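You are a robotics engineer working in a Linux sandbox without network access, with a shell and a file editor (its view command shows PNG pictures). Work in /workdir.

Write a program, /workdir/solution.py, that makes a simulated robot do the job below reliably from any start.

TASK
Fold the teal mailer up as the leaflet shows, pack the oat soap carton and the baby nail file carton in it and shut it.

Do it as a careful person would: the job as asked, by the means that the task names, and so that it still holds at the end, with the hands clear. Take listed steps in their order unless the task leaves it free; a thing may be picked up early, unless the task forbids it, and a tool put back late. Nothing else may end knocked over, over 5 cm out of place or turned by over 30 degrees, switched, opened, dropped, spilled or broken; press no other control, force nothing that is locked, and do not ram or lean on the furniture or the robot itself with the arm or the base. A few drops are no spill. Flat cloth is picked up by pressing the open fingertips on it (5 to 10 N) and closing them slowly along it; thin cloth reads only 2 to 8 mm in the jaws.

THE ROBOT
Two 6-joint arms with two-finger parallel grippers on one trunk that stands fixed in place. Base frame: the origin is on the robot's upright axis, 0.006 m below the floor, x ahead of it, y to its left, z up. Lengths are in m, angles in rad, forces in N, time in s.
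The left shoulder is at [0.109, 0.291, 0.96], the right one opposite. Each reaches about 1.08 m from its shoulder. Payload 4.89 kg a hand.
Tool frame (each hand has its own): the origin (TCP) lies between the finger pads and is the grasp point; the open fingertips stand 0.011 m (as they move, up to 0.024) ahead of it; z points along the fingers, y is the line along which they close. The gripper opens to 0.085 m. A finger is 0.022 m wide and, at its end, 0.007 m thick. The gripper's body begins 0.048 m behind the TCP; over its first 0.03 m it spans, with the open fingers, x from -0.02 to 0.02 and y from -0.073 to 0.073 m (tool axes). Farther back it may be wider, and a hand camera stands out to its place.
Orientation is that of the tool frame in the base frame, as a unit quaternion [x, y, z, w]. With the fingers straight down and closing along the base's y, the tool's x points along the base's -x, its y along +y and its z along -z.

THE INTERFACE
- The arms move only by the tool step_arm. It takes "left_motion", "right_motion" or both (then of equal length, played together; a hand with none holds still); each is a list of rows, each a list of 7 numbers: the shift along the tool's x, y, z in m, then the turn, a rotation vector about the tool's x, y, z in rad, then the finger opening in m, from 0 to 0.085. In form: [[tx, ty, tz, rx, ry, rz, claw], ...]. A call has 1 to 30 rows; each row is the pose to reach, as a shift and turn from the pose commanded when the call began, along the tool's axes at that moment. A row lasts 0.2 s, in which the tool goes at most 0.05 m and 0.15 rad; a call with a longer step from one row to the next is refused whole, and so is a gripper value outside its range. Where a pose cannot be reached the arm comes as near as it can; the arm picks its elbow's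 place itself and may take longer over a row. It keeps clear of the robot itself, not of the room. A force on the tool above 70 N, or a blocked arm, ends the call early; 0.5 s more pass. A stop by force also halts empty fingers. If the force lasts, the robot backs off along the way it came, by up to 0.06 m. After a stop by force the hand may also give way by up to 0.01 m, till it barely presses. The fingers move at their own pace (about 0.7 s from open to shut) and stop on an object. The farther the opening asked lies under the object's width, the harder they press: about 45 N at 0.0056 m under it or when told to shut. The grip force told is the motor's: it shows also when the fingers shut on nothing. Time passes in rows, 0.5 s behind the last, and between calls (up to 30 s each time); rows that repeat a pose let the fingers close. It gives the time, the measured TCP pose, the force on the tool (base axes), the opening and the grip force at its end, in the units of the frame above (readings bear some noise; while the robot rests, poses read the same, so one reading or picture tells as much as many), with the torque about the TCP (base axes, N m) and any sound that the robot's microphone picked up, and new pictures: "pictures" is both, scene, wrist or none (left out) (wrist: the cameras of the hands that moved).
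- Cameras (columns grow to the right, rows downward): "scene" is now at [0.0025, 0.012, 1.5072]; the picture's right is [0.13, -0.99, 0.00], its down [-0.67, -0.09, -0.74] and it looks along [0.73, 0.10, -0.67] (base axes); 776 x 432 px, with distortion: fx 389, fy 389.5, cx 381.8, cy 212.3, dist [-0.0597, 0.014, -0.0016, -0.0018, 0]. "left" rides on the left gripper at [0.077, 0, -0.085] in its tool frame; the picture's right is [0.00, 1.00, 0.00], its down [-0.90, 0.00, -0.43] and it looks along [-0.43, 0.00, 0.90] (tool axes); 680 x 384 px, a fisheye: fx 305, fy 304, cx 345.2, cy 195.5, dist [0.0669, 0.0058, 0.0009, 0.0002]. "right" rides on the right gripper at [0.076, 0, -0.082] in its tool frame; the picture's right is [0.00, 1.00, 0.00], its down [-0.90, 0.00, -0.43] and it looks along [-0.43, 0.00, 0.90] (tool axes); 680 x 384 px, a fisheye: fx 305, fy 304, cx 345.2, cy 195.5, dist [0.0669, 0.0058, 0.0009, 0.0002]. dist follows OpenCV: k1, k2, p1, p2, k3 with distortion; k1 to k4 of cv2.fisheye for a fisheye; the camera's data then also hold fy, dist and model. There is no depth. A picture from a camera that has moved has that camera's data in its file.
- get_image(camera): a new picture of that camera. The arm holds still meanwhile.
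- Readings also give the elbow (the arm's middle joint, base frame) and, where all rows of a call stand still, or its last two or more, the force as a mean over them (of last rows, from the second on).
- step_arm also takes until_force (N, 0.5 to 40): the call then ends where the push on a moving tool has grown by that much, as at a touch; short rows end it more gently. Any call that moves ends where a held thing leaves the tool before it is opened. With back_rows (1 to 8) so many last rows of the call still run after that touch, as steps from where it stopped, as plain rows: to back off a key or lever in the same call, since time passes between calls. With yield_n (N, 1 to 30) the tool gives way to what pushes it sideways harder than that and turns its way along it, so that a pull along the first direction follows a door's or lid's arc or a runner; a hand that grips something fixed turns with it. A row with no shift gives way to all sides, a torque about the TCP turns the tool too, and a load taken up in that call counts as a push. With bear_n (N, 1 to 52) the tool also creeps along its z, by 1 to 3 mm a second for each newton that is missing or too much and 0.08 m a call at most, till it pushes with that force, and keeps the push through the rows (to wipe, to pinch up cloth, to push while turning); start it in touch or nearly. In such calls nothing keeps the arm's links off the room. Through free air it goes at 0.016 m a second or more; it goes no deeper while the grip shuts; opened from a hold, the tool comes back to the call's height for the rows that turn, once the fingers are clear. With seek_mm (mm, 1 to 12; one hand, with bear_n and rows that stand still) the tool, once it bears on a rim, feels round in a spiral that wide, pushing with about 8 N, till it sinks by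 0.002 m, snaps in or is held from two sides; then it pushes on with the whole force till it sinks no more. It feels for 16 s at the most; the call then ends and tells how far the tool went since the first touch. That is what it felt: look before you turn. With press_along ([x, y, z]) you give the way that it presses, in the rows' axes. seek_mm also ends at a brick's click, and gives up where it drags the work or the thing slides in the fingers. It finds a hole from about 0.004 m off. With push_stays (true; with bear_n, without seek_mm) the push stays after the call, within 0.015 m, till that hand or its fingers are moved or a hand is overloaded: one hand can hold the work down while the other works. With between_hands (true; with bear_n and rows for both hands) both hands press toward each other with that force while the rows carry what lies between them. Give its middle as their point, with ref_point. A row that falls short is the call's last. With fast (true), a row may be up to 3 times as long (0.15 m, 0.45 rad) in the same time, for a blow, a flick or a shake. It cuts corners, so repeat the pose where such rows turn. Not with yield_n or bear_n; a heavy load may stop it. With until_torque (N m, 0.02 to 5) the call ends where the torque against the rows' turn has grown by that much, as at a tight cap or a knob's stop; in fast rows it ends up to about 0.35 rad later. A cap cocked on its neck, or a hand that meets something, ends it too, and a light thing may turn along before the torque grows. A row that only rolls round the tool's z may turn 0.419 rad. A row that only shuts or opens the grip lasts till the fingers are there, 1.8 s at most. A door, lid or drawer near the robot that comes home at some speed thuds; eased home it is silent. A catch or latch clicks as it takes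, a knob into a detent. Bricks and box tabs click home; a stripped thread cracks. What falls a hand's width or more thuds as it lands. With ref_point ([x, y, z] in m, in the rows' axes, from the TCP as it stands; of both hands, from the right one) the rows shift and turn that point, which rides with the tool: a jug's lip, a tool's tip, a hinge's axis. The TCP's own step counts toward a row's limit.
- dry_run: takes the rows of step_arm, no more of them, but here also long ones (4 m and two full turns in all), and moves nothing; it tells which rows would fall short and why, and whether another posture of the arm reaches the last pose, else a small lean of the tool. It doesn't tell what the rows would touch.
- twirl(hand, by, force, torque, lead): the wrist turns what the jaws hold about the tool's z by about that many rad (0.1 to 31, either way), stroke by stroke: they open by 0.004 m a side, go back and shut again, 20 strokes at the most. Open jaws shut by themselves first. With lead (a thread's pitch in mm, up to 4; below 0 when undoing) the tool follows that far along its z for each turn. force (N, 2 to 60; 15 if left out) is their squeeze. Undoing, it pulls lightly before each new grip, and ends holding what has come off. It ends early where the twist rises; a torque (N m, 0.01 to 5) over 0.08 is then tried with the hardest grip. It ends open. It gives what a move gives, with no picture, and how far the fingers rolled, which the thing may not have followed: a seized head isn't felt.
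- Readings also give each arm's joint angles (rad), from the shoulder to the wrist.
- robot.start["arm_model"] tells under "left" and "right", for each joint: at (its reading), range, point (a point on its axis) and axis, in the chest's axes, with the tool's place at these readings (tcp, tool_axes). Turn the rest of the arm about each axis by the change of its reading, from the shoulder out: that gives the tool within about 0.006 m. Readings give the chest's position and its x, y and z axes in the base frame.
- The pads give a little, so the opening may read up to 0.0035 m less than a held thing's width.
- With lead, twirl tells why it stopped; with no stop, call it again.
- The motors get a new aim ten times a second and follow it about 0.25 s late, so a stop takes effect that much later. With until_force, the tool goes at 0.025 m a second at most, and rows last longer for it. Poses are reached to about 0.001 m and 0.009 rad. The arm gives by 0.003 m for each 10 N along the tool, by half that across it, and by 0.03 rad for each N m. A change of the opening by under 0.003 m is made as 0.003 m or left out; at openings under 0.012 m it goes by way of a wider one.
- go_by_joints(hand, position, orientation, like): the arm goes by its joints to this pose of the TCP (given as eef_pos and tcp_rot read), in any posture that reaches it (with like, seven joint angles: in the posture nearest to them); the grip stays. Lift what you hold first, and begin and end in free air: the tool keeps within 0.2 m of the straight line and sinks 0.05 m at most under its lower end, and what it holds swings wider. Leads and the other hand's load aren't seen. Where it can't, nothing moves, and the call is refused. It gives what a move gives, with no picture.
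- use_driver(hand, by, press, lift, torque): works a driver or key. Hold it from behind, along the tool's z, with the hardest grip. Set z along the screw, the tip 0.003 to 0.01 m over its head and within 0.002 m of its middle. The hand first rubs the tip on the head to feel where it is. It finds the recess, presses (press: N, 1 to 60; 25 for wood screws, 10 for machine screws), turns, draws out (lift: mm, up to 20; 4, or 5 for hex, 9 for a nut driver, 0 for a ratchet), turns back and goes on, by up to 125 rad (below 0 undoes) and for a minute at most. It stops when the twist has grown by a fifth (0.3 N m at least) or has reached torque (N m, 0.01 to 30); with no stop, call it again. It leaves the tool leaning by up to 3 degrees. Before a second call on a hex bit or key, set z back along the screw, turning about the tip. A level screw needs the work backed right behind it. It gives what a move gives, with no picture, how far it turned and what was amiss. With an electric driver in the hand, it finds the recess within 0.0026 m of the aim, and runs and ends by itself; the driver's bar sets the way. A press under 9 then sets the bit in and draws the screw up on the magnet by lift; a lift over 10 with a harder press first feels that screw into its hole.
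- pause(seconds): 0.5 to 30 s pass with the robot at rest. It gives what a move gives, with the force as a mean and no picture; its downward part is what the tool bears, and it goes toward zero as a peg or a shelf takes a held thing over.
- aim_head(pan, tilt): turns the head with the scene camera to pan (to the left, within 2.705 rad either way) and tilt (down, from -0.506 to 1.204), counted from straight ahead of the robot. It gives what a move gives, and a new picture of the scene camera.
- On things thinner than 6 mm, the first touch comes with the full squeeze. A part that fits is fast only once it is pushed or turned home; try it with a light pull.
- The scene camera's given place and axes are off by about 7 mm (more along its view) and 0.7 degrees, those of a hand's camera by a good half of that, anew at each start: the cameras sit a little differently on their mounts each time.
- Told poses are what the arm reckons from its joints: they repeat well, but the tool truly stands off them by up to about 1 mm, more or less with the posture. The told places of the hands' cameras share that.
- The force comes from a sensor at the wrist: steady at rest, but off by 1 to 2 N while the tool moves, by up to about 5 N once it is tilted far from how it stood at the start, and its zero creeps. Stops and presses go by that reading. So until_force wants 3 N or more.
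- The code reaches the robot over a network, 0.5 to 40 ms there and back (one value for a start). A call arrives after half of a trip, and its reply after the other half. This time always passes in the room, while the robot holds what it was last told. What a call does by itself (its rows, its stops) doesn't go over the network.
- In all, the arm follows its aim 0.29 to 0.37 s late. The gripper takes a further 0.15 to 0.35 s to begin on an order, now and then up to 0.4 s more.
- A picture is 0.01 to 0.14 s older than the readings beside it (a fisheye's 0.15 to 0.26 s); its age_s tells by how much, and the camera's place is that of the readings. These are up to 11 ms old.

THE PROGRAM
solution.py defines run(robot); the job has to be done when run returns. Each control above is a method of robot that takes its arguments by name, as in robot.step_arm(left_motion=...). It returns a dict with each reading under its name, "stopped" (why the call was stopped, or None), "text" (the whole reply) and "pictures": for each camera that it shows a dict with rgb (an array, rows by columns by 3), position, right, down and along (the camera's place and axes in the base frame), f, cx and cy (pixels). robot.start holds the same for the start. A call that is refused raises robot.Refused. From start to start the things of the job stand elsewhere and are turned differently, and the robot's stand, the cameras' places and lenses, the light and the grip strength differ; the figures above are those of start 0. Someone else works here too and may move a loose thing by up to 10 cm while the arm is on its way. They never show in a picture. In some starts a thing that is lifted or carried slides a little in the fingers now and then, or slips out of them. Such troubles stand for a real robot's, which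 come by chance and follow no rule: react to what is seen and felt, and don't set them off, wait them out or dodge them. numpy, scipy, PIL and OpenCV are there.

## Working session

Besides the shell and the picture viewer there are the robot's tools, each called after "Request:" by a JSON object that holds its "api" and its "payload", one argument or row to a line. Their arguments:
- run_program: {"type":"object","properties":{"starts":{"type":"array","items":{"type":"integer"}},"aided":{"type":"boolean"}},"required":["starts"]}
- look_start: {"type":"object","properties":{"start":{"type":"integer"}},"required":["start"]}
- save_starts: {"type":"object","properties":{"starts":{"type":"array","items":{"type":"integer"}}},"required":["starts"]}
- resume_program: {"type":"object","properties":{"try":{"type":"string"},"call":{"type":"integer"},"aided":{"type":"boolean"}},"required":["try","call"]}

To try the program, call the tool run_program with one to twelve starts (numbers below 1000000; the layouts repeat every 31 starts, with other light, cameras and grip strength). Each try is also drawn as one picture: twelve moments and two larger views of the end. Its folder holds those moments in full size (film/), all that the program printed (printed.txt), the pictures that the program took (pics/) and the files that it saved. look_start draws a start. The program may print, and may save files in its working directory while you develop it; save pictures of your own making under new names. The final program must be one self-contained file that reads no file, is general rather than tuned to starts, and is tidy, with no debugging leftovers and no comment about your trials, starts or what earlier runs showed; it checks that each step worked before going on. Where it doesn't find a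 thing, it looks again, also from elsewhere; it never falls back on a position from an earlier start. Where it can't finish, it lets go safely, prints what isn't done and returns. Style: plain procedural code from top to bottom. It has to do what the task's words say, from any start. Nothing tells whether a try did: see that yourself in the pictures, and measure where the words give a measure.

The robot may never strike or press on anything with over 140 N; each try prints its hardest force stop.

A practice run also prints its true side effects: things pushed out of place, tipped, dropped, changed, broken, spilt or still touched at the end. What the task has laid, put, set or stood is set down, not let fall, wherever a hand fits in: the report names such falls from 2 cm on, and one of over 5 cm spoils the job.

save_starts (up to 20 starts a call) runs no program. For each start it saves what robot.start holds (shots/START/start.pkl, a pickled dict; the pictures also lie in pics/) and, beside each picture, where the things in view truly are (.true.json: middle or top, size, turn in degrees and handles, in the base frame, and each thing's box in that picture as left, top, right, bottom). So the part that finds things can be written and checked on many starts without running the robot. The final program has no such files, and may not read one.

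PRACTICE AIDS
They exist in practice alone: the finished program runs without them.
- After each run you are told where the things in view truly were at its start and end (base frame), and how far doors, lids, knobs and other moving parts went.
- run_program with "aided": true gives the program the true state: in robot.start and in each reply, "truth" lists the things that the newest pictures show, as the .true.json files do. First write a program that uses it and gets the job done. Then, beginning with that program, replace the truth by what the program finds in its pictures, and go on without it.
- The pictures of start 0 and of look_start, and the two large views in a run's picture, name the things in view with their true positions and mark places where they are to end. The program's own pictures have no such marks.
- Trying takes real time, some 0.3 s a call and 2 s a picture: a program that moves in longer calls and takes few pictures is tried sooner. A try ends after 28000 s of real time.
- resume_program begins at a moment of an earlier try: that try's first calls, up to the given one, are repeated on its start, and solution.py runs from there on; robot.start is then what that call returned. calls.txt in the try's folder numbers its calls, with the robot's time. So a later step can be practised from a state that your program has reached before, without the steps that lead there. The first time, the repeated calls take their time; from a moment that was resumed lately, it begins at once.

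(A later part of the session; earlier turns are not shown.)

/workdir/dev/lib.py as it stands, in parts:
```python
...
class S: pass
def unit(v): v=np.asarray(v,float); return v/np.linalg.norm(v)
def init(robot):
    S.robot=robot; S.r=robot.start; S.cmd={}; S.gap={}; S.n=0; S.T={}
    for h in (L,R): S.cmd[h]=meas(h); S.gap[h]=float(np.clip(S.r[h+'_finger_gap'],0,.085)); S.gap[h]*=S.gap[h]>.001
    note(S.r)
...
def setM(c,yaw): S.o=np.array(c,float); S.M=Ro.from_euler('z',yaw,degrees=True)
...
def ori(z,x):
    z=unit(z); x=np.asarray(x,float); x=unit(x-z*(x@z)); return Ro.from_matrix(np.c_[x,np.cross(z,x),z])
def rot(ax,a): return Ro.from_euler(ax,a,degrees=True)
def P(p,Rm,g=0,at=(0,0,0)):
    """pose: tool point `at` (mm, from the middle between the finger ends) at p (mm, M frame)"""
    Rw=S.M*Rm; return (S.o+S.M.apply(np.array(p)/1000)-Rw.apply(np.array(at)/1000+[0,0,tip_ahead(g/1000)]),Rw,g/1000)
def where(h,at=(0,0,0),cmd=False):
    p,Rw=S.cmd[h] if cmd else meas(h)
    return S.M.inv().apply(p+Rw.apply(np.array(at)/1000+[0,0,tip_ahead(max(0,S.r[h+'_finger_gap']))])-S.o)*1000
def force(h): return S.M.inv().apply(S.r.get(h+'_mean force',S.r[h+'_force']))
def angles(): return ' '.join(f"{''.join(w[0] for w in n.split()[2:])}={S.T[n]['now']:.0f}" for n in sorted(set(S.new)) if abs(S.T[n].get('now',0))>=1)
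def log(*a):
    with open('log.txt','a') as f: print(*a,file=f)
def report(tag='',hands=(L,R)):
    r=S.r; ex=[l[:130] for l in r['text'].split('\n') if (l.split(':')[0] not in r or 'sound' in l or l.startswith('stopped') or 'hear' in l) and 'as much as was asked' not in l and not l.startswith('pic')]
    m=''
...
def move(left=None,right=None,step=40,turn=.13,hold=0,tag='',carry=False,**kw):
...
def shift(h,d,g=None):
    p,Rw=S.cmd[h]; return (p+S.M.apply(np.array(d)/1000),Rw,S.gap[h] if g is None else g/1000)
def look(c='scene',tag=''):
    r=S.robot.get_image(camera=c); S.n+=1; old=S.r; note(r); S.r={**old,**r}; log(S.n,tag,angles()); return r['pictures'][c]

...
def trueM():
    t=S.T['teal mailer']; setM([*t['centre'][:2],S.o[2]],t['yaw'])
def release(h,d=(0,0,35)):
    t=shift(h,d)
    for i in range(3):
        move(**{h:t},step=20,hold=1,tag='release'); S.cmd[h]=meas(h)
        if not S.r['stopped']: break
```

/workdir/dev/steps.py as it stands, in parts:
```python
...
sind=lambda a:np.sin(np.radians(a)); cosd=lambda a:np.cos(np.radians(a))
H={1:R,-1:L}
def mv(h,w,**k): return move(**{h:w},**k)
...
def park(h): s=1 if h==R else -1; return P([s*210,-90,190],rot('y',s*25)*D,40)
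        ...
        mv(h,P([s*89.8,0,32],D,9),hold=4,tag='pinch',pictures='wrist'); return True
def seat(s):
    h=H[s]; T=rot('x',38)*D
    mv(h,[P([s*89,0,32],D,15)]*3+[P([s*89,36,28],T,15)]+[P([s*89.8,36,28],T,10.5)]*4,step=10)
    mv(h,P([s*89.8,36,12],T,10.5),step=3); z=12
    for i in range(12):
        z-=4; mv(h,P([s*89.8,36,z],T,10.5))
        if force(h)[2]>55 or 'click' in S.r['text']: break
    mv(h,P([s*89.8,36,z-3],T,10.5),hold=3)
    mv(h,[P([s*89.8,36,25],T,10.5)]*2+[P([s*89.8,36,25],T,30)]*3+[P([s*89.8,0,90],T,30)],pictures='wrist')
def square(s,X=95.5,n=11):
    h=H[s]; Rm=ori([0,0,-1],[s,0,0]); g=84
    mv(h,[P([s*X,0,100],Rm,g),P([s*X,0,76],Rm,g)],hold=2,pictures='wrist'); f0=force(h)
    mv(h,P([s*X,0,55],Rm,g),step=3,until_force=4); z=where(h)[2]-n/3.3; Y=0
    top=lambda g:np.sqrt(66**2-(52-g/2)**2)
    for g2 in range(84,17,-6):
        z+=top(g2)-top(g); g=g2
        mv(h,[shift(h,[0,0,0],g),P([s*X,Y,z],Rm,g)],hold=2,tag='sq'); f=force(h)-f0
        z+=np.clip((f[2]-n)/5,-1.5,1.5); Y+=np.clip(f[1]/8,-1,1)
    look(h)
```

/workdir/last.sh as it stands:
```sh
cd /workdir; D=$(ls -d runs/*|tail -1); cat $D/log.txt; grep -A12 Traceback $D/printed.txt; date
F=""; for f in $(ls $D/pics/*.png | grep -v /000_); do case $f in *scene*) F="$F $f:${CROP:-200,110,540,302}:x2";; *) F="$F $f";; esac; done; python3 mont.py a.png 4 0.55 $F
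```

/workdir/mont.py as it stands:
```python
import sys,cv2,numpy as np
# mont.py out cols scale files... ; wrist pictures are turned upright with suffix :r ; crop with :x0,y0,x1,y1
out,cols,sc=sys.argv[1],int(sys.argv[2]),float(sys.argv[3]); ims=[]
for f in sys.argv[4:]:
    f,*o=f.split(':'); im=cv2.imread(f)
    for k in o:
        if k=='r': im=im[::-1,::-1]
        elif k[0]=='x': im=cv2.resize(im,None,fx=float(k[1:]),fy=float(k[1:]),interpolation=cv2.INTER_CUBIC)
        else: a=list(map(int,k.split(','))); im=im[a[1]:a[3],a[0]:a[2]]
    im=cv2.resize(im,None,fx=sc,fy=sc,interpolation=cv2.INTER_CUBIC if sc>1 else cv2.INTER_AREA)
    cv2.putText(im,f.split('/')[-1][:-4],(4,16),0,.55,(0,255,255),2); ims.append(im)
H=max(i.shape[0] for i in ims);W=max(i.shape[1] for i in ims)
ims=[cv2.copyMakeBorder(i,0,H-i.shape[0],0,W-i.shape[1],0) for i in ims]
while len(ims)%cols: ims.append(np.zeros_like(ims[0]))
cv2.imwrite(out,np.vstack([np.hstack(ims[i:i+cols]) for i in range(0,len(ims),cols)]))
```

```bash
cd /workdir && sh last.sh | cut -c1-200
```

```text
1  bw=87 fw=88 lfe=90 liw=88 llw=85 low=90 lwt=92 l=-29 rbe=78 rfe=80
2  bw=87 fw=88 lfe=90 liw=88 llw=85 low=90 lwt=92 l=-29 rbe=78 rfe=80
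  (left tool) 3
4 release r[48.  0.9 42.2] F[0.3 0.8 -0.6] g30.0  bw=87 fw=88 lfe=90 liw=88 llw=85 low=90 lwt=92 l=-29 rbe=78 rfe=80 M[0. 0. 2.] -92.0 0
5  l[-210.9 -89.5 189.6] F[-0.2 0.3 -0.7] g40.6 r[210.1 -89.7 189.2] F[0.4 2.3 0.8] g40.2  fw=88 lfe=90 liw=88 llw=85 low=90 lwt=92 l=-29 rbe=78 rfe=80 
6  l[-35.9  0.6 14.7] F[0.3 0.2 0.3] g30.4  bw=87 fw=88 lfe=90 liw=88 llw=85 low=90 lwt=92 l=-29 rbe=78 rfe=80 
7  l[-36.  0.6  5.7] F[0.6 0.3 0.9] g30.4 STOP bw=87 fw=88 lfe=90 liw=88 llw=85 low=90 lwt=92 l=-29 rbe=78 rfe=80 
8 press l[-35.9  0.9  5. ] F[-0.7 -5.4 28.3] g31.2  bw=87 fw=88 lfe=90 liw=88 llw=85 low=90 lwt=92 l=-29 rbe=78 rfe=80 
9  r[211.4 -0.6 52.9] F[0.3 0.6 0.9] g44.1  bw=87 fw=88 lbe=90 lfe=90 liw=88 llw=85 low=90 lwt=92 l=-29 
10  r[211.8  0.8 12. ] F[-0.1 0.8 1.1] g44.1  bw=87 fw=88 lbe=90 lfe=90 liw=88 low=90 lwt=92 rbe=78 rfe=80 
11  r[211.5  0.4  5.3] F[0.2 -0.9 2. ] g44.1 STOP bw=87 fw=88 lbe=90 lfe=90 liw=88 low=90 lwt=92 rbe=78 rfe=80 
z 2.3547491606900057
12  r[201.5  0.2  5.3] F[7.9 -1.4 1.8] g44.9  bw=87 fw=88 lbe=90 lfe=90 liw=88 low=90 lwt=92 rbe=78 rfe=80 
13  r[201.3  0.5  5.6] F[10.2 -0.5 0.6] g45.2  bw=87 fw=88 lbe=90 lfe=90 liw=88 low=90 lwt=92 rbe=78 rfe=80 M[0. 0. 2.] -91.0 0
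14 9 r[200.5  0.5 14.4] F[10.4 0.4 0.4] g45.2  bw=87 fw=88 lbe=90 lfe=90 liw=88 low=90 lwt=92 rbe=78 rfe=80 riw=4 rwt=4 
15 21 r[196.9  0.3 27. ] F[11. -0.7 2.8] g45.2  bw=87 fw=88 lbe=90 lfe=90 liw=88 low=90 lwt=92 rbe=78 rfe=80 riw=11 rwt=10 
16 33 r[191.6  0.6 38.4] F[12.1 -1.3 5.2] g45.2  bw=87 fw=88 lbe=90 lfe=90 liw=88 low=90 lwt=92 rbe=78 rfe=80 riw=18 rwt=14 
17 93 r[137.5 -0.1 51.4] F[2.2 -0.1 1.8] g44.1  bw=87 fw=88 lbe=90 lfe=90 liw=88 low=90 lwt=92 rbe=78 rfe=80 riw=87 rwt=9 
18 pinch r[163.1 -0.1 41.9] F[1. -0.4 1.5] g3.1  bw=87 fw=88 lbe=90 lfe=90 liw=88 low=90 lwt=92 rbe=78 rfe=80 riw=82 rwt=8 
19 up r[93.9 -0.6 110.7] F[1. -1.6 0.7] g2.7  bw=87 fw=87 lfe=90 liw=88 low=90 lwt=92 rbe=90 rfe=90 riw=3 row=90 rwt=-3 M[-0.  1.  2.] -91.0 0
20 open r[127.9  0.2 101.6] F[-0.5 -0.2 0.8] g44.1  bw=87 fw=87 lfe=90 liw=88 low=90 lwt=92 rbe=84 rfe=84 riw=29 row=50 
21 out r[205.4 -0.2 61.7] F[0.2 4.8 1.1] g60.1  bw=87 fw=87 lfe=90 liw=88 llw=85 low=90 lwt=92 l=-29 rbe=83 rfe=84 riw=29 row=46 
22 rise r[94. -0. 91.] F[0.5 3.5 0.7] g60.1  bw=87 fw=87 lfe=90 liw=88 llw=85 low=90 lwt=92 rbe=88 rfe=88 riw=40 row=81 rwt=3 M[0. 0. 2.] -91.0 0
23 135 r[79.6 -0.4 81.3] F[2. 4. 2.] g60.1  bw=87 fw=87 lfe=90 liw=88 llw=85 low=90 lwt=92 rbe=89 rfe=89 riw=45 row=87 rwt=4 
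24 150 r[76. -0.9 72.7] F[2.3 4.6 0.9] g60.1  bw=87 fw=88 lfe=90 liw=88 llw=85 low=90 lwt=92 rbe=89 rfe=89 riw=57 row=88 rwt=6 
25 165 r[74.4 -0.5 64.4] F[2.2 2.1 2.4] g57.7  bw=87 fw=88 lfe=90 liw=88 llw=85 low=90 lwt=92 rbe=89 rfe=89 riw=68 row=89 rwt=8 
26 180 r[74.7 -0.4 58.1] F[2.3 3.2 2. ] g53.4  bw=87 fw=88 lfe=90 liw=88 low=90 lwt=92 rbe=90 rfe=90 riw=78 row=90 rwt=10 
27 190 r[76.2 -0.4 54.8] F[-0.  1.5 2.4] g48.8  bw=87 fw=88 lfe=90 liw=88 low=90 lwt=92 rbe=89 rfe=89 riw=88 row=88 rwt=12 
28 200 r[76.4 -0.9 51.1] F[0.1 0.5 2.5] g44.9  bw=87 fw=88 lfe=90 liw=88 llw=85 low=90 lwt=92 rbe=89 rfe=89 riw=99 row=89 rwt=11 
29 210 r[78.5 -0.6 47.5] F[-0.8 3.3 2.4] g40.2  bw=87 fw=88 lfe=90 liw=88 llw=85 low=90 lwt=92 rbe=89 rfe=89 riw=109 row=88 rwt=10 
30 220 r[79.5 -0.4 43.4] F[-0.5 0.3 2.3] g35.1  bw=87 fw=88 lfe=90 liw=88 llw=85 low=90 lwt=92 rbe=89 rfe=89 riw=119 row=89 rwt=10 
31 230 r[81.8 -0.3 40. ] F[-1.3 3.1 2.2] g30.4  bw=87 fw=88 lfe=90 liw=88 llw=85 low=90 lwt=92 rbe=89 rfe=89 riw=129 row=88 rwt=10 
32 240 r[84.2 -0.2 37.9] F[-1.7 0.3 3.4] g23.8  bw=87 fw=88 lfe=90 liw=88 llw=85 low=90 lwt=92 rbe=90 rfe=90 riw=141 row=90 rwt=9 
33 250 r[84.7 -0.2 37.6] F[-7.  0.9 4.5] g19.5  bw=87 fw=88 lfe=90 liw=88 llw=85 low=90 lwt=92 rbe=90 rfe=90 riw=138 row=90 rwt=18 
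34 pinch r[88.5 -0.5 35. ] F[-5.9 -1.4 5.6] g12.9  bw=88 fw=88 lfe=90 liw=88 llw=85 low=90 lwt=92 rbe=90 rfe=90 riw=128 row=90 rwt=44 
35  r[89.2 33.7 28.6] F[-2.3 -4.  3.6] g12.1  bw=88 fw=88 lfe=90 liw=88 llw=85 low=90 lwt=92 rbe=90 rfe=90 riw=124 row=90 rwt=51 M[0.9 3.  2. ] -90.0 0
  (left tool) 6
37  r[89.7 35.4 20.4] F[1.7 -3.4 18.5] g11.3  bw=88 fw=88 lfe=90 liw=88 llw=85 low=90 lwt=92 rbe=90 rfe=90 riw=120 row=90 rwt=57 
38  r[89.8 35.4 19.4] F[1.6 -1.4 24.6] g11.3  bw=88 fw=88 lfe=90 liw=88 llw=85 low=90 lwt=92 rbe=90 rfe=90 riw=112 row=90 rwt=66 
39  r[89.8 35.4 18.9] F[2.8 -4.9 32.3] g10.9  bw=88 fw=88 lfe=90 liw=88 llw=85 low=90 lwt=92 rbe=90 rfe=90 riw=108 row=90 rwt=70 
40  r[89.7 35.1 18.7] F[3.5 -2.6 39.8] g10.9  bw=88 fw=88 lfe=90 liw=88 llw=85 low=90 lwt=92 rbe=90 rfe=90 riw=108 row=90 rwt=70 
41  r[89.6 35. 18.4] F[4.4 -5.5 45.5] g10.9  bw=88 fw=88 lfe=90 liw=88 llw=85 low=90 lwt=92 rbe=90 rfe=90 riw=108 row=90 rwt=70 
42  r[89.5 35. 18.2] F[5.3 -6.4 53.3] g10.9  bw=88 fw=88 lfe=90 liw=88 llw=85 low=90 lwt=92 rbe=90 rfe=90 riw=108 row=90 rwt=70 
43  r[89.4 35. 17.6] F[6.2 -6.5 61.4] g11.3  bw=88 fw=88 lfe=90 liw=88 llw=85 low=90 lwt=92 rbe=90 rfe=90 riw=108 row=90 rwt=70 
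44  r[89.4 34.9 17.4] F[6.8 -6.5 67.1] g11.3  bw=88 fw=88 lfe=90 liw=88 llw=85 low=90 lwt=92 rbe=90 rfe=90 riw=108 row=90 rwt=70 
45  r[90.4 0.1 89.5] F[0.1 1.5 1.6] g30.4  bw=88 fw=88 lfe=90 liw=88 low=90 lwt=92 rbe=85 rfe=85 riw=78 row=52 rwt=37 
  (left tool) 3
47 release l[-35.8  0.1 39.7] F[0.1 0.4 -0.8] g30.0  bw=88 fw=88 lfe=90 liw=88 llw=85 low=90 lwt=92 rbe=85 rfe=85 riw=78 row=52 rwt=37 M[1. 2. 2.] -90.0 0
48  l[-209.6 -89.5 190.7] F[-0.2 0.4 -0.5] g40.2 r[210.9 -90. 189. ] F[-0.3 2.3 0.5] g40.6  fw=88 liw=88 llw=82 low=90 lwt=92 l=-29 rbe=85 rfe=85 riw=78 row=52 rwt=37 M[-0.  2.  2.] -90.0 0
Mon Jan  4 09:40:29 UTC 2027
```

```bash
cd /workdir && python3 - <<'EOF'
s=open('dev/steps.py').read()
a=s.index('def seat(s):'); b=s.index('def square')
s=s[:a]+'''def seat(s,g=8.5):
    h=H[s]; T=rot('x',38)*D
    mv(h,[P([s*89,0,32],D,15)]*3+[P([s*89,36,28],T,15)]+[P([s*89.8,36,28],T,g)]*4,step=10)
    mv(h,P([s*89.8,36,12],T,g),step=3); z=12
    for i in range(12):
        z-=4; mv(h,P([s*89.8,36,z],T,g)); log(S.r[h+'_finger_force'])
        if force(h)[2]>55 or 'click' in S.r['text']: break
    mv(h,P([s*89.8,36,z-3],T,g),hold=3)
    mv(h,[P([s*89.8,36,20],T,g)]*2+[P([s*89.8,36,20],T,30)]*3+[P([s*89.8,0,90],T,30)],pictures='wrist')
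'''+s[b:]
open('dev/steps.py','w').write(s)
s=open('dev/lib.py').read()
s=s.replace('''def angles(): return ' '.join(f"{''.join(w[0] for w in n.split()[2:])}={S.T[n]['now']:.0f}" for n in sorted(set(S.new)) if abs(S.T[n].get('now',0))>=1)''','''SEEN={}
def angles():
    ch=[n for n in sorted(set(S.new)) if abs(S.T[n].get('now',0)-SEEN.get(n,0))>=1]
    for n in ch: SEEN[n]=S.T[n]['now']
    return ' '.join(f"{''.join(w[0] for w in n.split()[2:])}={S.T[n]['now']:.0f}" for n in ch)''')
open('dev/lib.py','w').write(s)
EOF
cat > solution.py <<'EOF'
import sys; sys.path.insert(0,'/workdir/dev')
from steps import *
def run(robot):
    init(robot); S.gap[L]=.03; S.gap[R]=.009
    setM([0.696,0.079,0.745],-92); look('right'); look('left'); trueM()
    seat(1)
    release(L); move([P([-35,0,110],D,30),park(L)],park(R),pictures='both')
EOF
```

```text
(no output)
```

Request:
{"api": "resume_program", "payload": {
  "try": "030_start17",
  "call": 175,
  "aided": true
}}

```text
start 17: the program ran to its end; ended at 367 s after 13 calls; force stops 0; side effects: none; picture: runs/031_start17/film.png
truly, at the start (base frame, m): teal mailer middle [0.696, 0.079, 0.747], turned -92.0 degrees; oat soap carton middle [0.836, -0.267, 0.759], turned 30.0 degrees; teal mailer inside top [0.7, 0.079, 0.748], turned -92.0 degrees; baby nail file carton middle [0.916, -0.221, 0.758], turned 30.0 degrees; teal mailer left inner wall middle [0.702, 0.273, 0.747], turned to -0.0 degrees (shut 90.0, open 0.0); teal mailer left wall top middle [0.701, 0.238, 0.747], turned to -0.0 degrees (shut 90.0, open 0.0); teal mailer left outer wall middle [0.7, 0.204, 0.747], turned to 0.0 degrees (shut 90.0, open 0.0); teal mailer left front ear middle [0.613, 0.196, 0.747], turned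 to -0.0 degrees (shut 90.0, open 0.0); teal mailer left back ear middle [0.786, 0.191, 0.747], turned to 0.0 degrees (shut 90.0, open 0.0); teal mailer front wall middle [0.608, 0.081, 0.747], turned to -0.0 degrees (shut 90.0, open 0.0); teal mailer right inner wall middle [0.69, -0.115, 0.747], turned to -0.0 degrees (shut 90.0, open 0.0); teal mailer right front ear middle [0.606, -0.034, 0.747], turned to -0.0 degrees (shut 90.0, open 0.0); teal mailer left lid wing middle [0.874, 0.178, 0.747], turned to 0.0 degrees (shut 90.0, open 0.0); teal mailer back wall middle [0.784, 0.076, 0.747], turned to -0.0 degrees (shut 90.0, open 0.0); teal mailer right wall top middle [0.691, -0.081, 0.747], turned to -0.0 degrees (shut 90.0, open 0.0); teal mailer right outer wall middle [0.692, -0.046, 0.747], turned to 0.0 degrees (shut 90.0, open 0.0)
truly, at the end (base frame, m): teal mailer middle [0.703, 0.08, 0.747], turned -91.0 degrees; oat soap carton middle [0.836, -0.267, 0.759], turned 30.0 degrees; teal mailer inside top [0.707, 0.08, 0.748], turned -91.0 degrees; baby nail file carton middle [0.916, -0.221, 0.758], turned 30.0 degrees; teal mailer right wall top middle [0.701, -0.01, 0.81], turned to 85.0 degrees (shut 90.0, open 0.0); teal mailer left wall top middle [0.704, 0.171, 0.81], turned to 91.6 degrees (shut 90.0, open 0.0); teal mailer left lid wing middle [0.769, 0.166, 0.869], turned to 79.0 degrees (shut 90.0, open 0.0); teal mailer right lid wing middle [0.786, -0.026, 0.858], turned to 0.0 degrees (shut 90.0, open 0.0); teal mailer right outer wall middle [0.701, -0.013, 0.779], turned to 89.6 degrees (shut 90.0, open 0.0); teal mailer left outer wall middle [0.704, 0.174, 0.779], turned to 89.6 degrees (shut 90.0, open 0.0); teal mailer right inner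 wall middle [0.701, -0.006, 0.78], turned to 94.3 degrees (shut 90.0, open 0.0); teal mailer left inner wall middle [0.704, 0.167, 0.779], turned to 87.8 degrees (shut 90.0, open 0.0); teal mailer front wall middle [0.646, 0.081, 0.778], turned to 89.2 degrees (shut 90.0, open 0.0); teal mailer lid middle [0.788, 0.079, 0.858], turned to -29.1 degrees (shut 90.0, open 0.0); teal mailer tuck flap middle [0.829, 0.078, 0.929], turned to 0.0 degrees (shut 90.0, open 0.0); teal mailer back wall middle [0.76, 0.079, 0.779], turned to 89.1 degrees (shut 90.0, open 0.0)
truly, parts that move: teal mailer left inner wall turns from 90 (shut) to 0 (open) degrees: -0 at the start, -0 to 87.8 on the way, 87.8 at the end; teal mailer left wall top turns from 90 (shut) to 0 (open) degrees: -0 at the start, -0 to 91.6 on the way, 91.6 at the end; teal mailer left outer wall turns from 90 (shut) to 0 (open) degrees: 0 at the start, 0 to 89.6 on the way, 89.6 at the end; teal mailer left front ear turns from 90 (shut) to 0 (open) degrees: -0 at the start, -0 to 89.5 on the way, 89.5 at the end; teal mailer left back ear turns from 90 (shut) to 0 (open) degrees: 0 at the start, 0 to 0 on the way, 0 at the end; teal mailer front wall turns from 90 (shut) to 0 (open) degrees: -0 at the start, -0 to 89.2 on the way, 89.2 at the end; teal mailer right inner wall turns from 90 (shut) to 0 (open) degrees: -0 at the start, -0 to 140.8 on the way, 94.3 at the end; teal mailer right front ear turns from 90 (shut) to 0 (open) degrees: -0 at the start, -0 to 90.1 on the way, 89.5 at the end
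```

```bash
cd /workdir && sh last.sh | cut -c1-200
```

```text
1  bw=88 fw=88 lfe=90 liw=88 llw=85 low=90 lwt=92 rbe=90 rfe=90 riw=128 row=90 rwt=44
2  
  (left tool) 13
4  r[90.2 36.1 25.3] F[-1.2 -1.2 -7.2] g9.7  riw=121 rwt=58 M[0. 0. 2.] -91.0 0
5  r[90.6 36.8 21.2] F[4.3 -1.5 15.8] g9.4  riw=120 rwt=60 M[-0.  1.  2.] -91.0 0
6  r[90.6 36.8 20.8] F[2.6 -2.2 22.1] g9.4   
5.4
7  r[90.5 36.9 19.1] F[3.3 -3.1 26.5] g9.7  riw=105 rwt=76 
6.8
8  r[90.7 36.6 18.3] F[3.9 -3.5 33.6] g9.7  heard: click, click bw=89 fw=89 riw=99 rwt=81 
6.3
9  r[90.6 36.7 17.6] F[4.3 -3.7 38.4] g9.7  riw=94 rwt=86 
10  r[90.6 -0.1 89.3] F[0.1 1.8 0.7] g30.4  rwt=85 
  (left tool) 3
12 release l[-35.8  0.9 39.7] F[0.5 0.7 -0.1] g30.4   
13  l[-210.6 -89.5 190.1] F[-0.  0.4 -0.7] g40.6 r[210.3 -89.8 189.6] F[0.5 1.8 0.3] g40.6  llw=79 l=-29 
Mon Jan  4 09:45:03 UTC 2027
```

```bash
cd /workdir
cat >> dev/steps.py <<'EOF'
DX=ori([0,0,-1],[1,0,0])
def lid(beta):
    """origin and turn of the lid's frame: y from the hinge along the lid, z to its inner side"""
    return np.array([0,57.5,64.5]),rot('x',180-beta)
def tuck(peak=100,beta=120):
    o,Rl=lid(beta)
    def at(t,g,r=32):
        Rt=Rl*rot('x',t)
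        return P(o+Rl.apply([40,109.9,0])+Rt.apply([0,r,0]),Rt*rot('z',-20)*ori([0,-1,0],[1,0,0]),g)
    mv(R,[P([130,20,200],rot('y',20)*D,70),at(0,70,85)],pictures='both')
    mv(R,[at(0,70),at(0,0)],hold=2,pictures='wrist')
    mv(R,[at(t,0) for t in np.linspace(0,peak,16)],hold=10,pictures='both')
    mv(R,[at(t,0) for t in np.linspace(peak,55,7)]+[at(55,50)]*2+[at(55,50,90)],pictures='both')
def pack(name,X,push=None):
    t=S.T[name]; c=S.M.inv().apply(np.array(t['centre'])-S.o)*1000; w,l,hgt=np.array(t['size'])*1000
    yaw=(t['yaw']-S.M.as_euler('xyz',degrees=True)[2]+90)%180-90; Rm=rot('z',yaw)*D; log(c,w,l,hgt,yaw)
    z=c[2]-hgt/2+4
    mv(R,[P([*c[:2],140],Rm,w+22)],pictures='wrist')
    mv(R,[P([*c[:2],z],Rm,w+22)],step=25)
    mv(R,[P([*c[:2],z],Rm,w-2)],hold=3); log(S.r['right_finger_force'])
    g=w-2
    mv(R,[P([*c[:2],110],Rm,g),P([140,0,110],D,g),P([X,3.5,100],D,g),P([X,3.5,16],D,g)],carry=True,pictures='wrist')
    mv(R,P([X,3.5,0],D,g),step=3,until_force=3,carry=True)
    z=where(R)[2]
    mv(R,[shift(R,[0,0,0],w+5)]*3+[P([X,3.5,40],D,w+5)],step=15)
    if push:
        mv(R,[P([X+w/2+14,3.5,40],D,0)]*2+[P([X+w/2+14,3.5,z+3],D,0),P([push+w/2+7,3.5,z+3],D,0),P([push+w/2+12,3.5,z+3],D,0)],step=10)
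    mv(R,shift(R,[0,0,100]),pictures='wrist'); log(S.M.inv().apply(np.array(S.T[name]['centre'])-S.o)*1000,S.T[name]['yaw'])
def wing_grip(s,beta,a,g,back=0,off=35):
    o,Rl=lid(beta); Rw=Rl*rot('y',-s*a); out=np.array([s*sind(off),cosd(off),0])
    return P(o+Rl.apply([s*81.7,0,0])+Rw.apply([s*33,68,0]+back*out),Rw*ori(-out,[s,0,0]),g)
def corner(beta,t,X=45,a=30,b=32,off=0,more=0):
    o,Rl=lid(beta); Rt=Rl*rot('x',t); c=o+Rl.apply([X,109.9,0])
    A=c+Rl.apply([0,-a,-1.5]); B=c+Rt.apply([0,b,-1.5]); u=unit(B-A); B=B+more*u
    z=np.cross([1,0,0],u)
    return P((A+B)/2-off*z,ori(z,[1,0,0]),np.linalg.norm(A-B))
def close(a0=(50,0)):
    both=lambda f,**k:move(f(-1,a0[0]),f(1,a0[1]),**k)
    both(lambda s,a:[wing_grip(s,120,a,50,70)],pictures='both')
    both(lambda s,a:[wing_grip(s,120,a,50),wing_grip(s,120,a,0)],hold=2,step=20,pictures='wrist')
    both(lambda s,a:[wing_grip(s,120,t,0) for t in np.linspace(a,94,14)],pictures='both')
    both(lambda s,a:[wing_grip(s,b,94,0) for b in range(114,77,-6)],pictures='scene')
    both(lambda s,a:[wing_grip(s,b,94,0) for b in range(75,53,-3)],pictures='both')
    mv(R,[wing_grip(1,54,94,20)]*2+[wing_grip(1,54,94,20,70),P([150,-60,200],rot('y',25)*D,50),corner(54,60,X=70,off=50),corner(54,60,off=25)],pictures='both')
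    mv(R,corner(54,60),step=8,pictures='both')
    mv(L,[wing_grip(-1,54,94,20)]*2+[wing_grip(-1,54,94,20,70),park(L)],pictures='scene')
    for w in ((52,75),(48,90),(42,105),(36,118),(29,118),(22,116)):
        mv(R,corner(*w),step=5,hold=1,pictures='scene')
    mv(R,[corner(22,116,more=30)]*3,pictures='scene')
    o=lambda b:lid(b)[0]+lid(b)[1].apply([45,79.9,-1.5])
    for b,k in ((16,10),(10,-3),(4,-6),(0,-6),(-3,-6),(-6,-6)):
        mv(R,P(o(b),rot('x',k)*DX,60,(0,-30,0)),step=4,hold=1,pictures='wrist')
    mv(R,[shift(R,[0,0,0])]*20)
    mv(R,[shift(R,[0,0,60]),park(R)],pictures='both')
EOF
cat > solution.py <<'EOF'
import sys; sys.path.insert(0,'/workdir/dev')
from steps import *
def run(robot):
    init(robot); S.gap[L]=.03
    setM([0.696,0.079,0.745],-92); look('right'); look('left'); trueM()
    tuck()
    release(L); move([P([-35,0,130],D,30),P([-100,-50,170],D,30),park(L)],P([250,0,200],D,60),pictures='both'); trueM()
    pack('oat soap carton',-20,-42); pack('baby nail file carton',23)
    trueM()
    close((S.T['teal mailer left lid wing']['now'],0))
EOF
```

```text
(no output)
```

Request:
{"api": "resume_program", "payload": {
  "try": "031_start17",
  "call": 185,
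  "aided": true
}}

```text
start 17: the program ran to its end; ended at 469 s after 49 calls; force stops 0; side effects: none; picture: runs/032_start17/film.png
truly, at the start (base frame, m): teal mailer middle [0.696, 0.079, 0.747], turned -92.0 degrees; oat soap carton middle [0.836, -0.267, 0.759], turned 30.0 degrees; teal mailer inside top [0.7, 0.079, 0.748], turned -92.0 degrees; baby nail file carton middle [0.916, -0.221, 0.758], turned 30.0 degrees; teal mailer left inner wall middle [0.702, 0.273, 0.747], turned to -0.0 degrees (shut 90.0, open 0.0); teal mailer left wall top middle [0.701, 0.238, 0.747], turned to -0.0 degrees (shut 90.0, open 0.0); teal mailer left outer wall middle [0.7, 0.204, 0.747], turned to 0.0 degrees (shut 90.0, open 0.0); teal mailer left front ear middle [0.613, 0.196, 0.747], turned to -0.0 degrees (shut 90.0, open 0.0); teal mailer left back ear middle [0.786, 0.191, 0.747], turned to 0.0 degrees (shut 90.0, open 0.0); teal mailer front wall middle [0.608, 0.081, 0.747], turned to -0.0 degrees (shut 90.0, open 0.0); teal mailer right inner wall middle [0.69, -0.115, 0.747], turned to -0.0 degrees (shut 90.0, open 0.0); teal mailer right front ear middle [0.606, -0.034, 0.747], turned to -0.0 degrees (shut 90.0, open 0.0); teal mailer left lid wing middle [0.874, 0.178, 0.747], turned to 0.0 degrees (shut 90.0, open 0.0); teal mailer back wall middle [0.784, 0.076, 0.747], turned to -0.0 degrees (shut 90.0, open 0.0); teal mailer right wall top middle [0.691, -0.081, 0.747], turned to -0.0 degrees (shut 90.0, open 0.0); teal mailer right outer wall middle [0.692, -0.046, 0.747], turned to 0.0 degrees (shut 90.0, open 0.0)
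truly, at the end (base frame, m): teal mailer middle [0.734, 0.092, 0.747], turned -83.0 degrees; oat soap carton middle [0.74, 0.132, 0.759], turned 95.0 degrees; teal mailer inside top [0.738, 0.092, 0.748], turned -83.0 degrees; baby nail file carton middle [0.737, 0.063, 0.757], turned 96.0 degrees; teal mailer left wall top middle [0.723, 0.182, 0.81], turned to 91.4 degrees (shut 90.0, open 0.0); teal mailer left lid wing middle [0.72, 0.174, 0.811], turned to 88.5 degrees (shut 90.0, open 0.0); teal mailer right wall top middle [0.744, 0.002, 0.81], turned to 84.8 degrees (shut 90.0, open 0.0); teal mailer right lid wing middle [0.738, 0.009, 0.811], turned to 88.5 degrees (shut 90.0, open 0.0); teal mailer left outer wall middle [0.723, 0.185, 0.779], turned to 89.6 degrees (shut 90.0, open 0.0); teal mailer tuck flap middle [0.662, 0.084, 0.858], turned to 18.7 degrees (shut 90.0, open 0.0); teal mailer right outer wall middle [0.744, -0.001, 0.779], turned to 89.6 degrees (shut 90.0, open 0.0); teal mailer right inner wall middle [0.744, 0.006, 0.78], turned to 94.5 degrees (shut 90.0, open 0.0); teal mailer lid middle [0.739, 0.093, 0.833], turned to 64.5 degrees (shut 90.0, open 0.0); teal mailer front wall middle [0.677, 0.086, 0.778], turned to 89.6 degrees (shut 90.0, open 0.0); teal mailer back wall middle [0.789, 0.098, 0.779], turned to 91.2 degrees (shut 90.0, open 0.0); gift tray middle [0.878, -0.248, 0.75], turned 31.0 degrees
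truly, parts that move: teal mailer left inner wall turns from 90 (shut) to 0 (open) degrees: -0 at the start, -0 to 88 on the way, 88 at the end; teal mailer left wall top turns from 90 (shut) to 0 (open) degrees: -0 at the start, -0 to 91.6 on the way, 91.4 at the end; teal mailer left outer wall turns from 90 (shut) to 0 (open) degrees: 0 at the start, 0 to 89.6 on the way, 89.6 at the end; teal mailer left front ear turns from 90 (shut) to 0 (open) degrees: -0 at the start, -0 to 89.5 on the way, 89.5 at the end; teal mailer left back ear turns from 90 (shut) to 0 (open) degrees: 0 at the start, 0 to 89.5 on the way, 89.5 at the end; teal mailer front wall turns from 90 (shut) to 0 (open) degrees: -0 at the start, -0 to 89.6 on the way, 89.6 at the end; teal mailer right inner wall turns from 90 (shut) to 0 (open) degrees: -0 at the start, -0 to 127.7 on the way, 94.5 at the end; teal mailer right front ear turns from 90 (shut) to 0 (open) degrees: -0 at the start, -0 to 90 on the way, 89.5 at the end
```

```bash
cd /workdir && sh last.sh | cut -c1-200
```

```text
1  bw=89 fw=89 liw=88 llw=85 low=90 lwt=92 l=-29 rfe=90 riw=94 row=90 rwt=85
2  
3  r[71.4 108. 221.8] F[0.2 1.6 0. ] g70.6   M[0. 0. 2.] -91.0 0
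4  r[70.6 107.3 221. ] F[0.2 1.9 -0.2] g70.6   
5  r[72.3 106.2 214.7] F[10.1 3.9 3.4] g0.0  bw=91 l=-21 tf=1 M[-1.1  3.   3. ] -89.0 1
6  r[35.5 72.8 239.6] F[-0.1 2.8 0.6] g49.9  l=-26 M[-2.1  3.   2. ] -89.0 0
  (left tool) 3
8 release l[-35.6  0.6 39.9] F[0.1 0.4 -0.6] g29.6   
9  l[-208.7 -90.6 190.5] F[0.1 0.6 -0.5] g40.6 r[244.4 -2.3 196.9] F[-0.1 0.1 0.5] g60.1  lbe=90 llw=82 
[351.2 123.9  14. ] 53.0 80.0 20.0 -61.0
10  r[345.6 121.3 134.3] F[-0.6 -0.5 0.3] g74.9   M[0. 0. 2.] -89.0 0
11  r[343.4 120.1  5.2] F[-1.2 -3.5 7.5] g75.7   
  (left tool) 4
  (left tool) 3
14  r[351.5 123.9  8.1] F[-1.1 0. -0.5] g51.9   
1.8
15  r[-20.3  3.8 15.6] F[-0.8 0.1 0. ] g51.9  lfe=90 
16  r[-20.4  3.7  4.8] F[-0.4 0.1 0.9] g51.9 STOP  
17  r[-19.6  4.  39.9] F[-0.6 0.8 -0.1] g58.1   
18  r[-3.3 4.1 7.7] F[-0.5 -0.4 0.3] g0.0   M[-8.   0.1  2. ] -89.0 0
19  r[-3.  3.9 107.9] F[-0.6 -0.3 0.3] g0.0   
[-45.8  11.8  14. ] 90.0
[310.7 206.6  13. ] 46.0 86.0 17.0 -60.0
20  r[310.8 207.9 139.2] F[-0. -0.1 0.5] g68.6  l=-28 rlw=-1 M[-6.   0.1  2. ] -88.0 0
21  r[310.9 207.9  7.4] F[-0.7 0.  0.4] g68.6   
22  r[311. 207.7  7.7] F[0.  0.2 -0.1] g45.2   
4.8
23  r[22.9 4. 15.9] F[-0.4 0.2 -0.2] g45.2   
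24  r[23.  4.  6.6] F[-0.4 -0.1 0.8] g45.2 STOP  
25  r[23.4 3.2 40.1] F[-0.5 -0.1 -0.1] g50.7   M[-4.   0.1  2. ] -88.0 0
26  r[23.5  3.4 140.3] F[-0.3 0.1 -0.2] g50.7   
[24.1  3.6 12. ] 91.0
27  l[-91.3 57.5 209.9] F[0.3 0.7 -0.6] g50.3 r[151.5 114.5 171.7] F[-0.6 2.2 0.1] g50.7   M[0. 0. 2.] -88.0 0
28  l[-86.5 63.8 139.4] F[1.3 0.7 -0.5] g2.7 r[113.8 91.1 123.3] F[-1.  2.8 0.4] g3.1  l=-30 rbe=90 M[0. 1. 2.] -88.0 0
29  l[-80.2 63. 139.6] F[-0.4 2.4 1.6] g3.1 r[79.8 62.7 139.8] F[-0. -0.5 -0.5] g3.1  llw=95 rlw=94 M[-1.  0.  2.] -88.0 0
30  l[-80.7 12. 124.4] F[-1.7 2.6 -1.9] g3.1 r[79.4 10.7 125.3] F[2.1 2. 3.5] g3.1  l=10 M[-1.  1.  2.] -88.0 0
31  l[-80.4 -8.8 100.2] F[-0.6 2.8 -1.2] g3.1 r[79.  -9.1 101.8] F[-0.1 4.  5.1] g3.1  l=34 
32  r[45.3 -4.3 165.7] F[1. 1.2 4.9] g55.4  rlw=87 tf=11 M[-2.   0.1  2. ] -89.0 0
33  r[45.3 -13.8 143.5] F[1. 1.9 6.1] g55.4  tf=54 
34  l[-209.5 -89.8 189.8] F[-0.6 0.5 -0.7] g40.2  llw=88 l=40 tf=42 M[-1.9  4.1  2. ] -89.0 0
35  r[44.3 -16.2 135.2] F[-1.9 -1.8 3. ] g51.5  l=47 rlw=88 tf=40 M[-2.6 11.1  2. ] -87.0 0
36  r[44.4 -18.3 126.3] F[-0.9 -0.5 2.4] g46.0  l=55 tf=38 M[-4.4 18.2  2. ] -85.0 0
37  r[44.6 -21.3 115.7] F[-1.  0.5 3.3] g40.2  l=63 tf=35 M[-5.2 24.2  2. ] -84.0 0
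38  r[44.2 -23. 106.1] F[0.5 0.3 2.5] g35.1  llw=89 l=70 tf=34 M[-6.  29.2  2. ] -83.0 0
39  r[44.6 -26.7 96.2] F[0.7 1.6 3.4] g35.1  l=75 tf=32 
40  r[45. -30.5 85.2] F[0. 1.4 3.3] g34.7  l=80 
41  r[44.1 -42.  75.8] F[0.1 0.8 2.2] g65.9  l=84 tf=31 
42  r[44.4 -48.7 83.2] F[-1.6 -0.7 1.7] g60.1  l=78 tf=25 
43  r[44.6 -51.5 82.2] F[0.5 -0.4 2.2] g60.1  l=82 M[-5.  28.2  2. ] -83.0 0
44  r[44.8 -52.1 75.6] F[-0.2 -0.6 1.7] g60.1  l=86 
45  r[45. -51.1 72.8] F[0.1 1.8 6.8] g60.5  tf=21 
46  r[45.5 -50.9 67.8] F[1.9 1. 5.8] g61.6  l=87 tf=19 M[-5.1 27.2 10. ] -83.0 8
47  r[44.6 -50.9 63.9] F[1.3 1.3 6. ] g62.0   M[-5.1 26.2 13. ] -83.0 11
48  r[44.4 -50.9 63.9] F[1.2 1.1 5.8] g62.0   
49  r[209.7 -90.1 190.4] F[-0.4 2.3 -0.4] g40.2  l=64 M[-5.  28.2  2. ] -83.0 0
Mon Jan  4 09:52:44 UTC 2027
```

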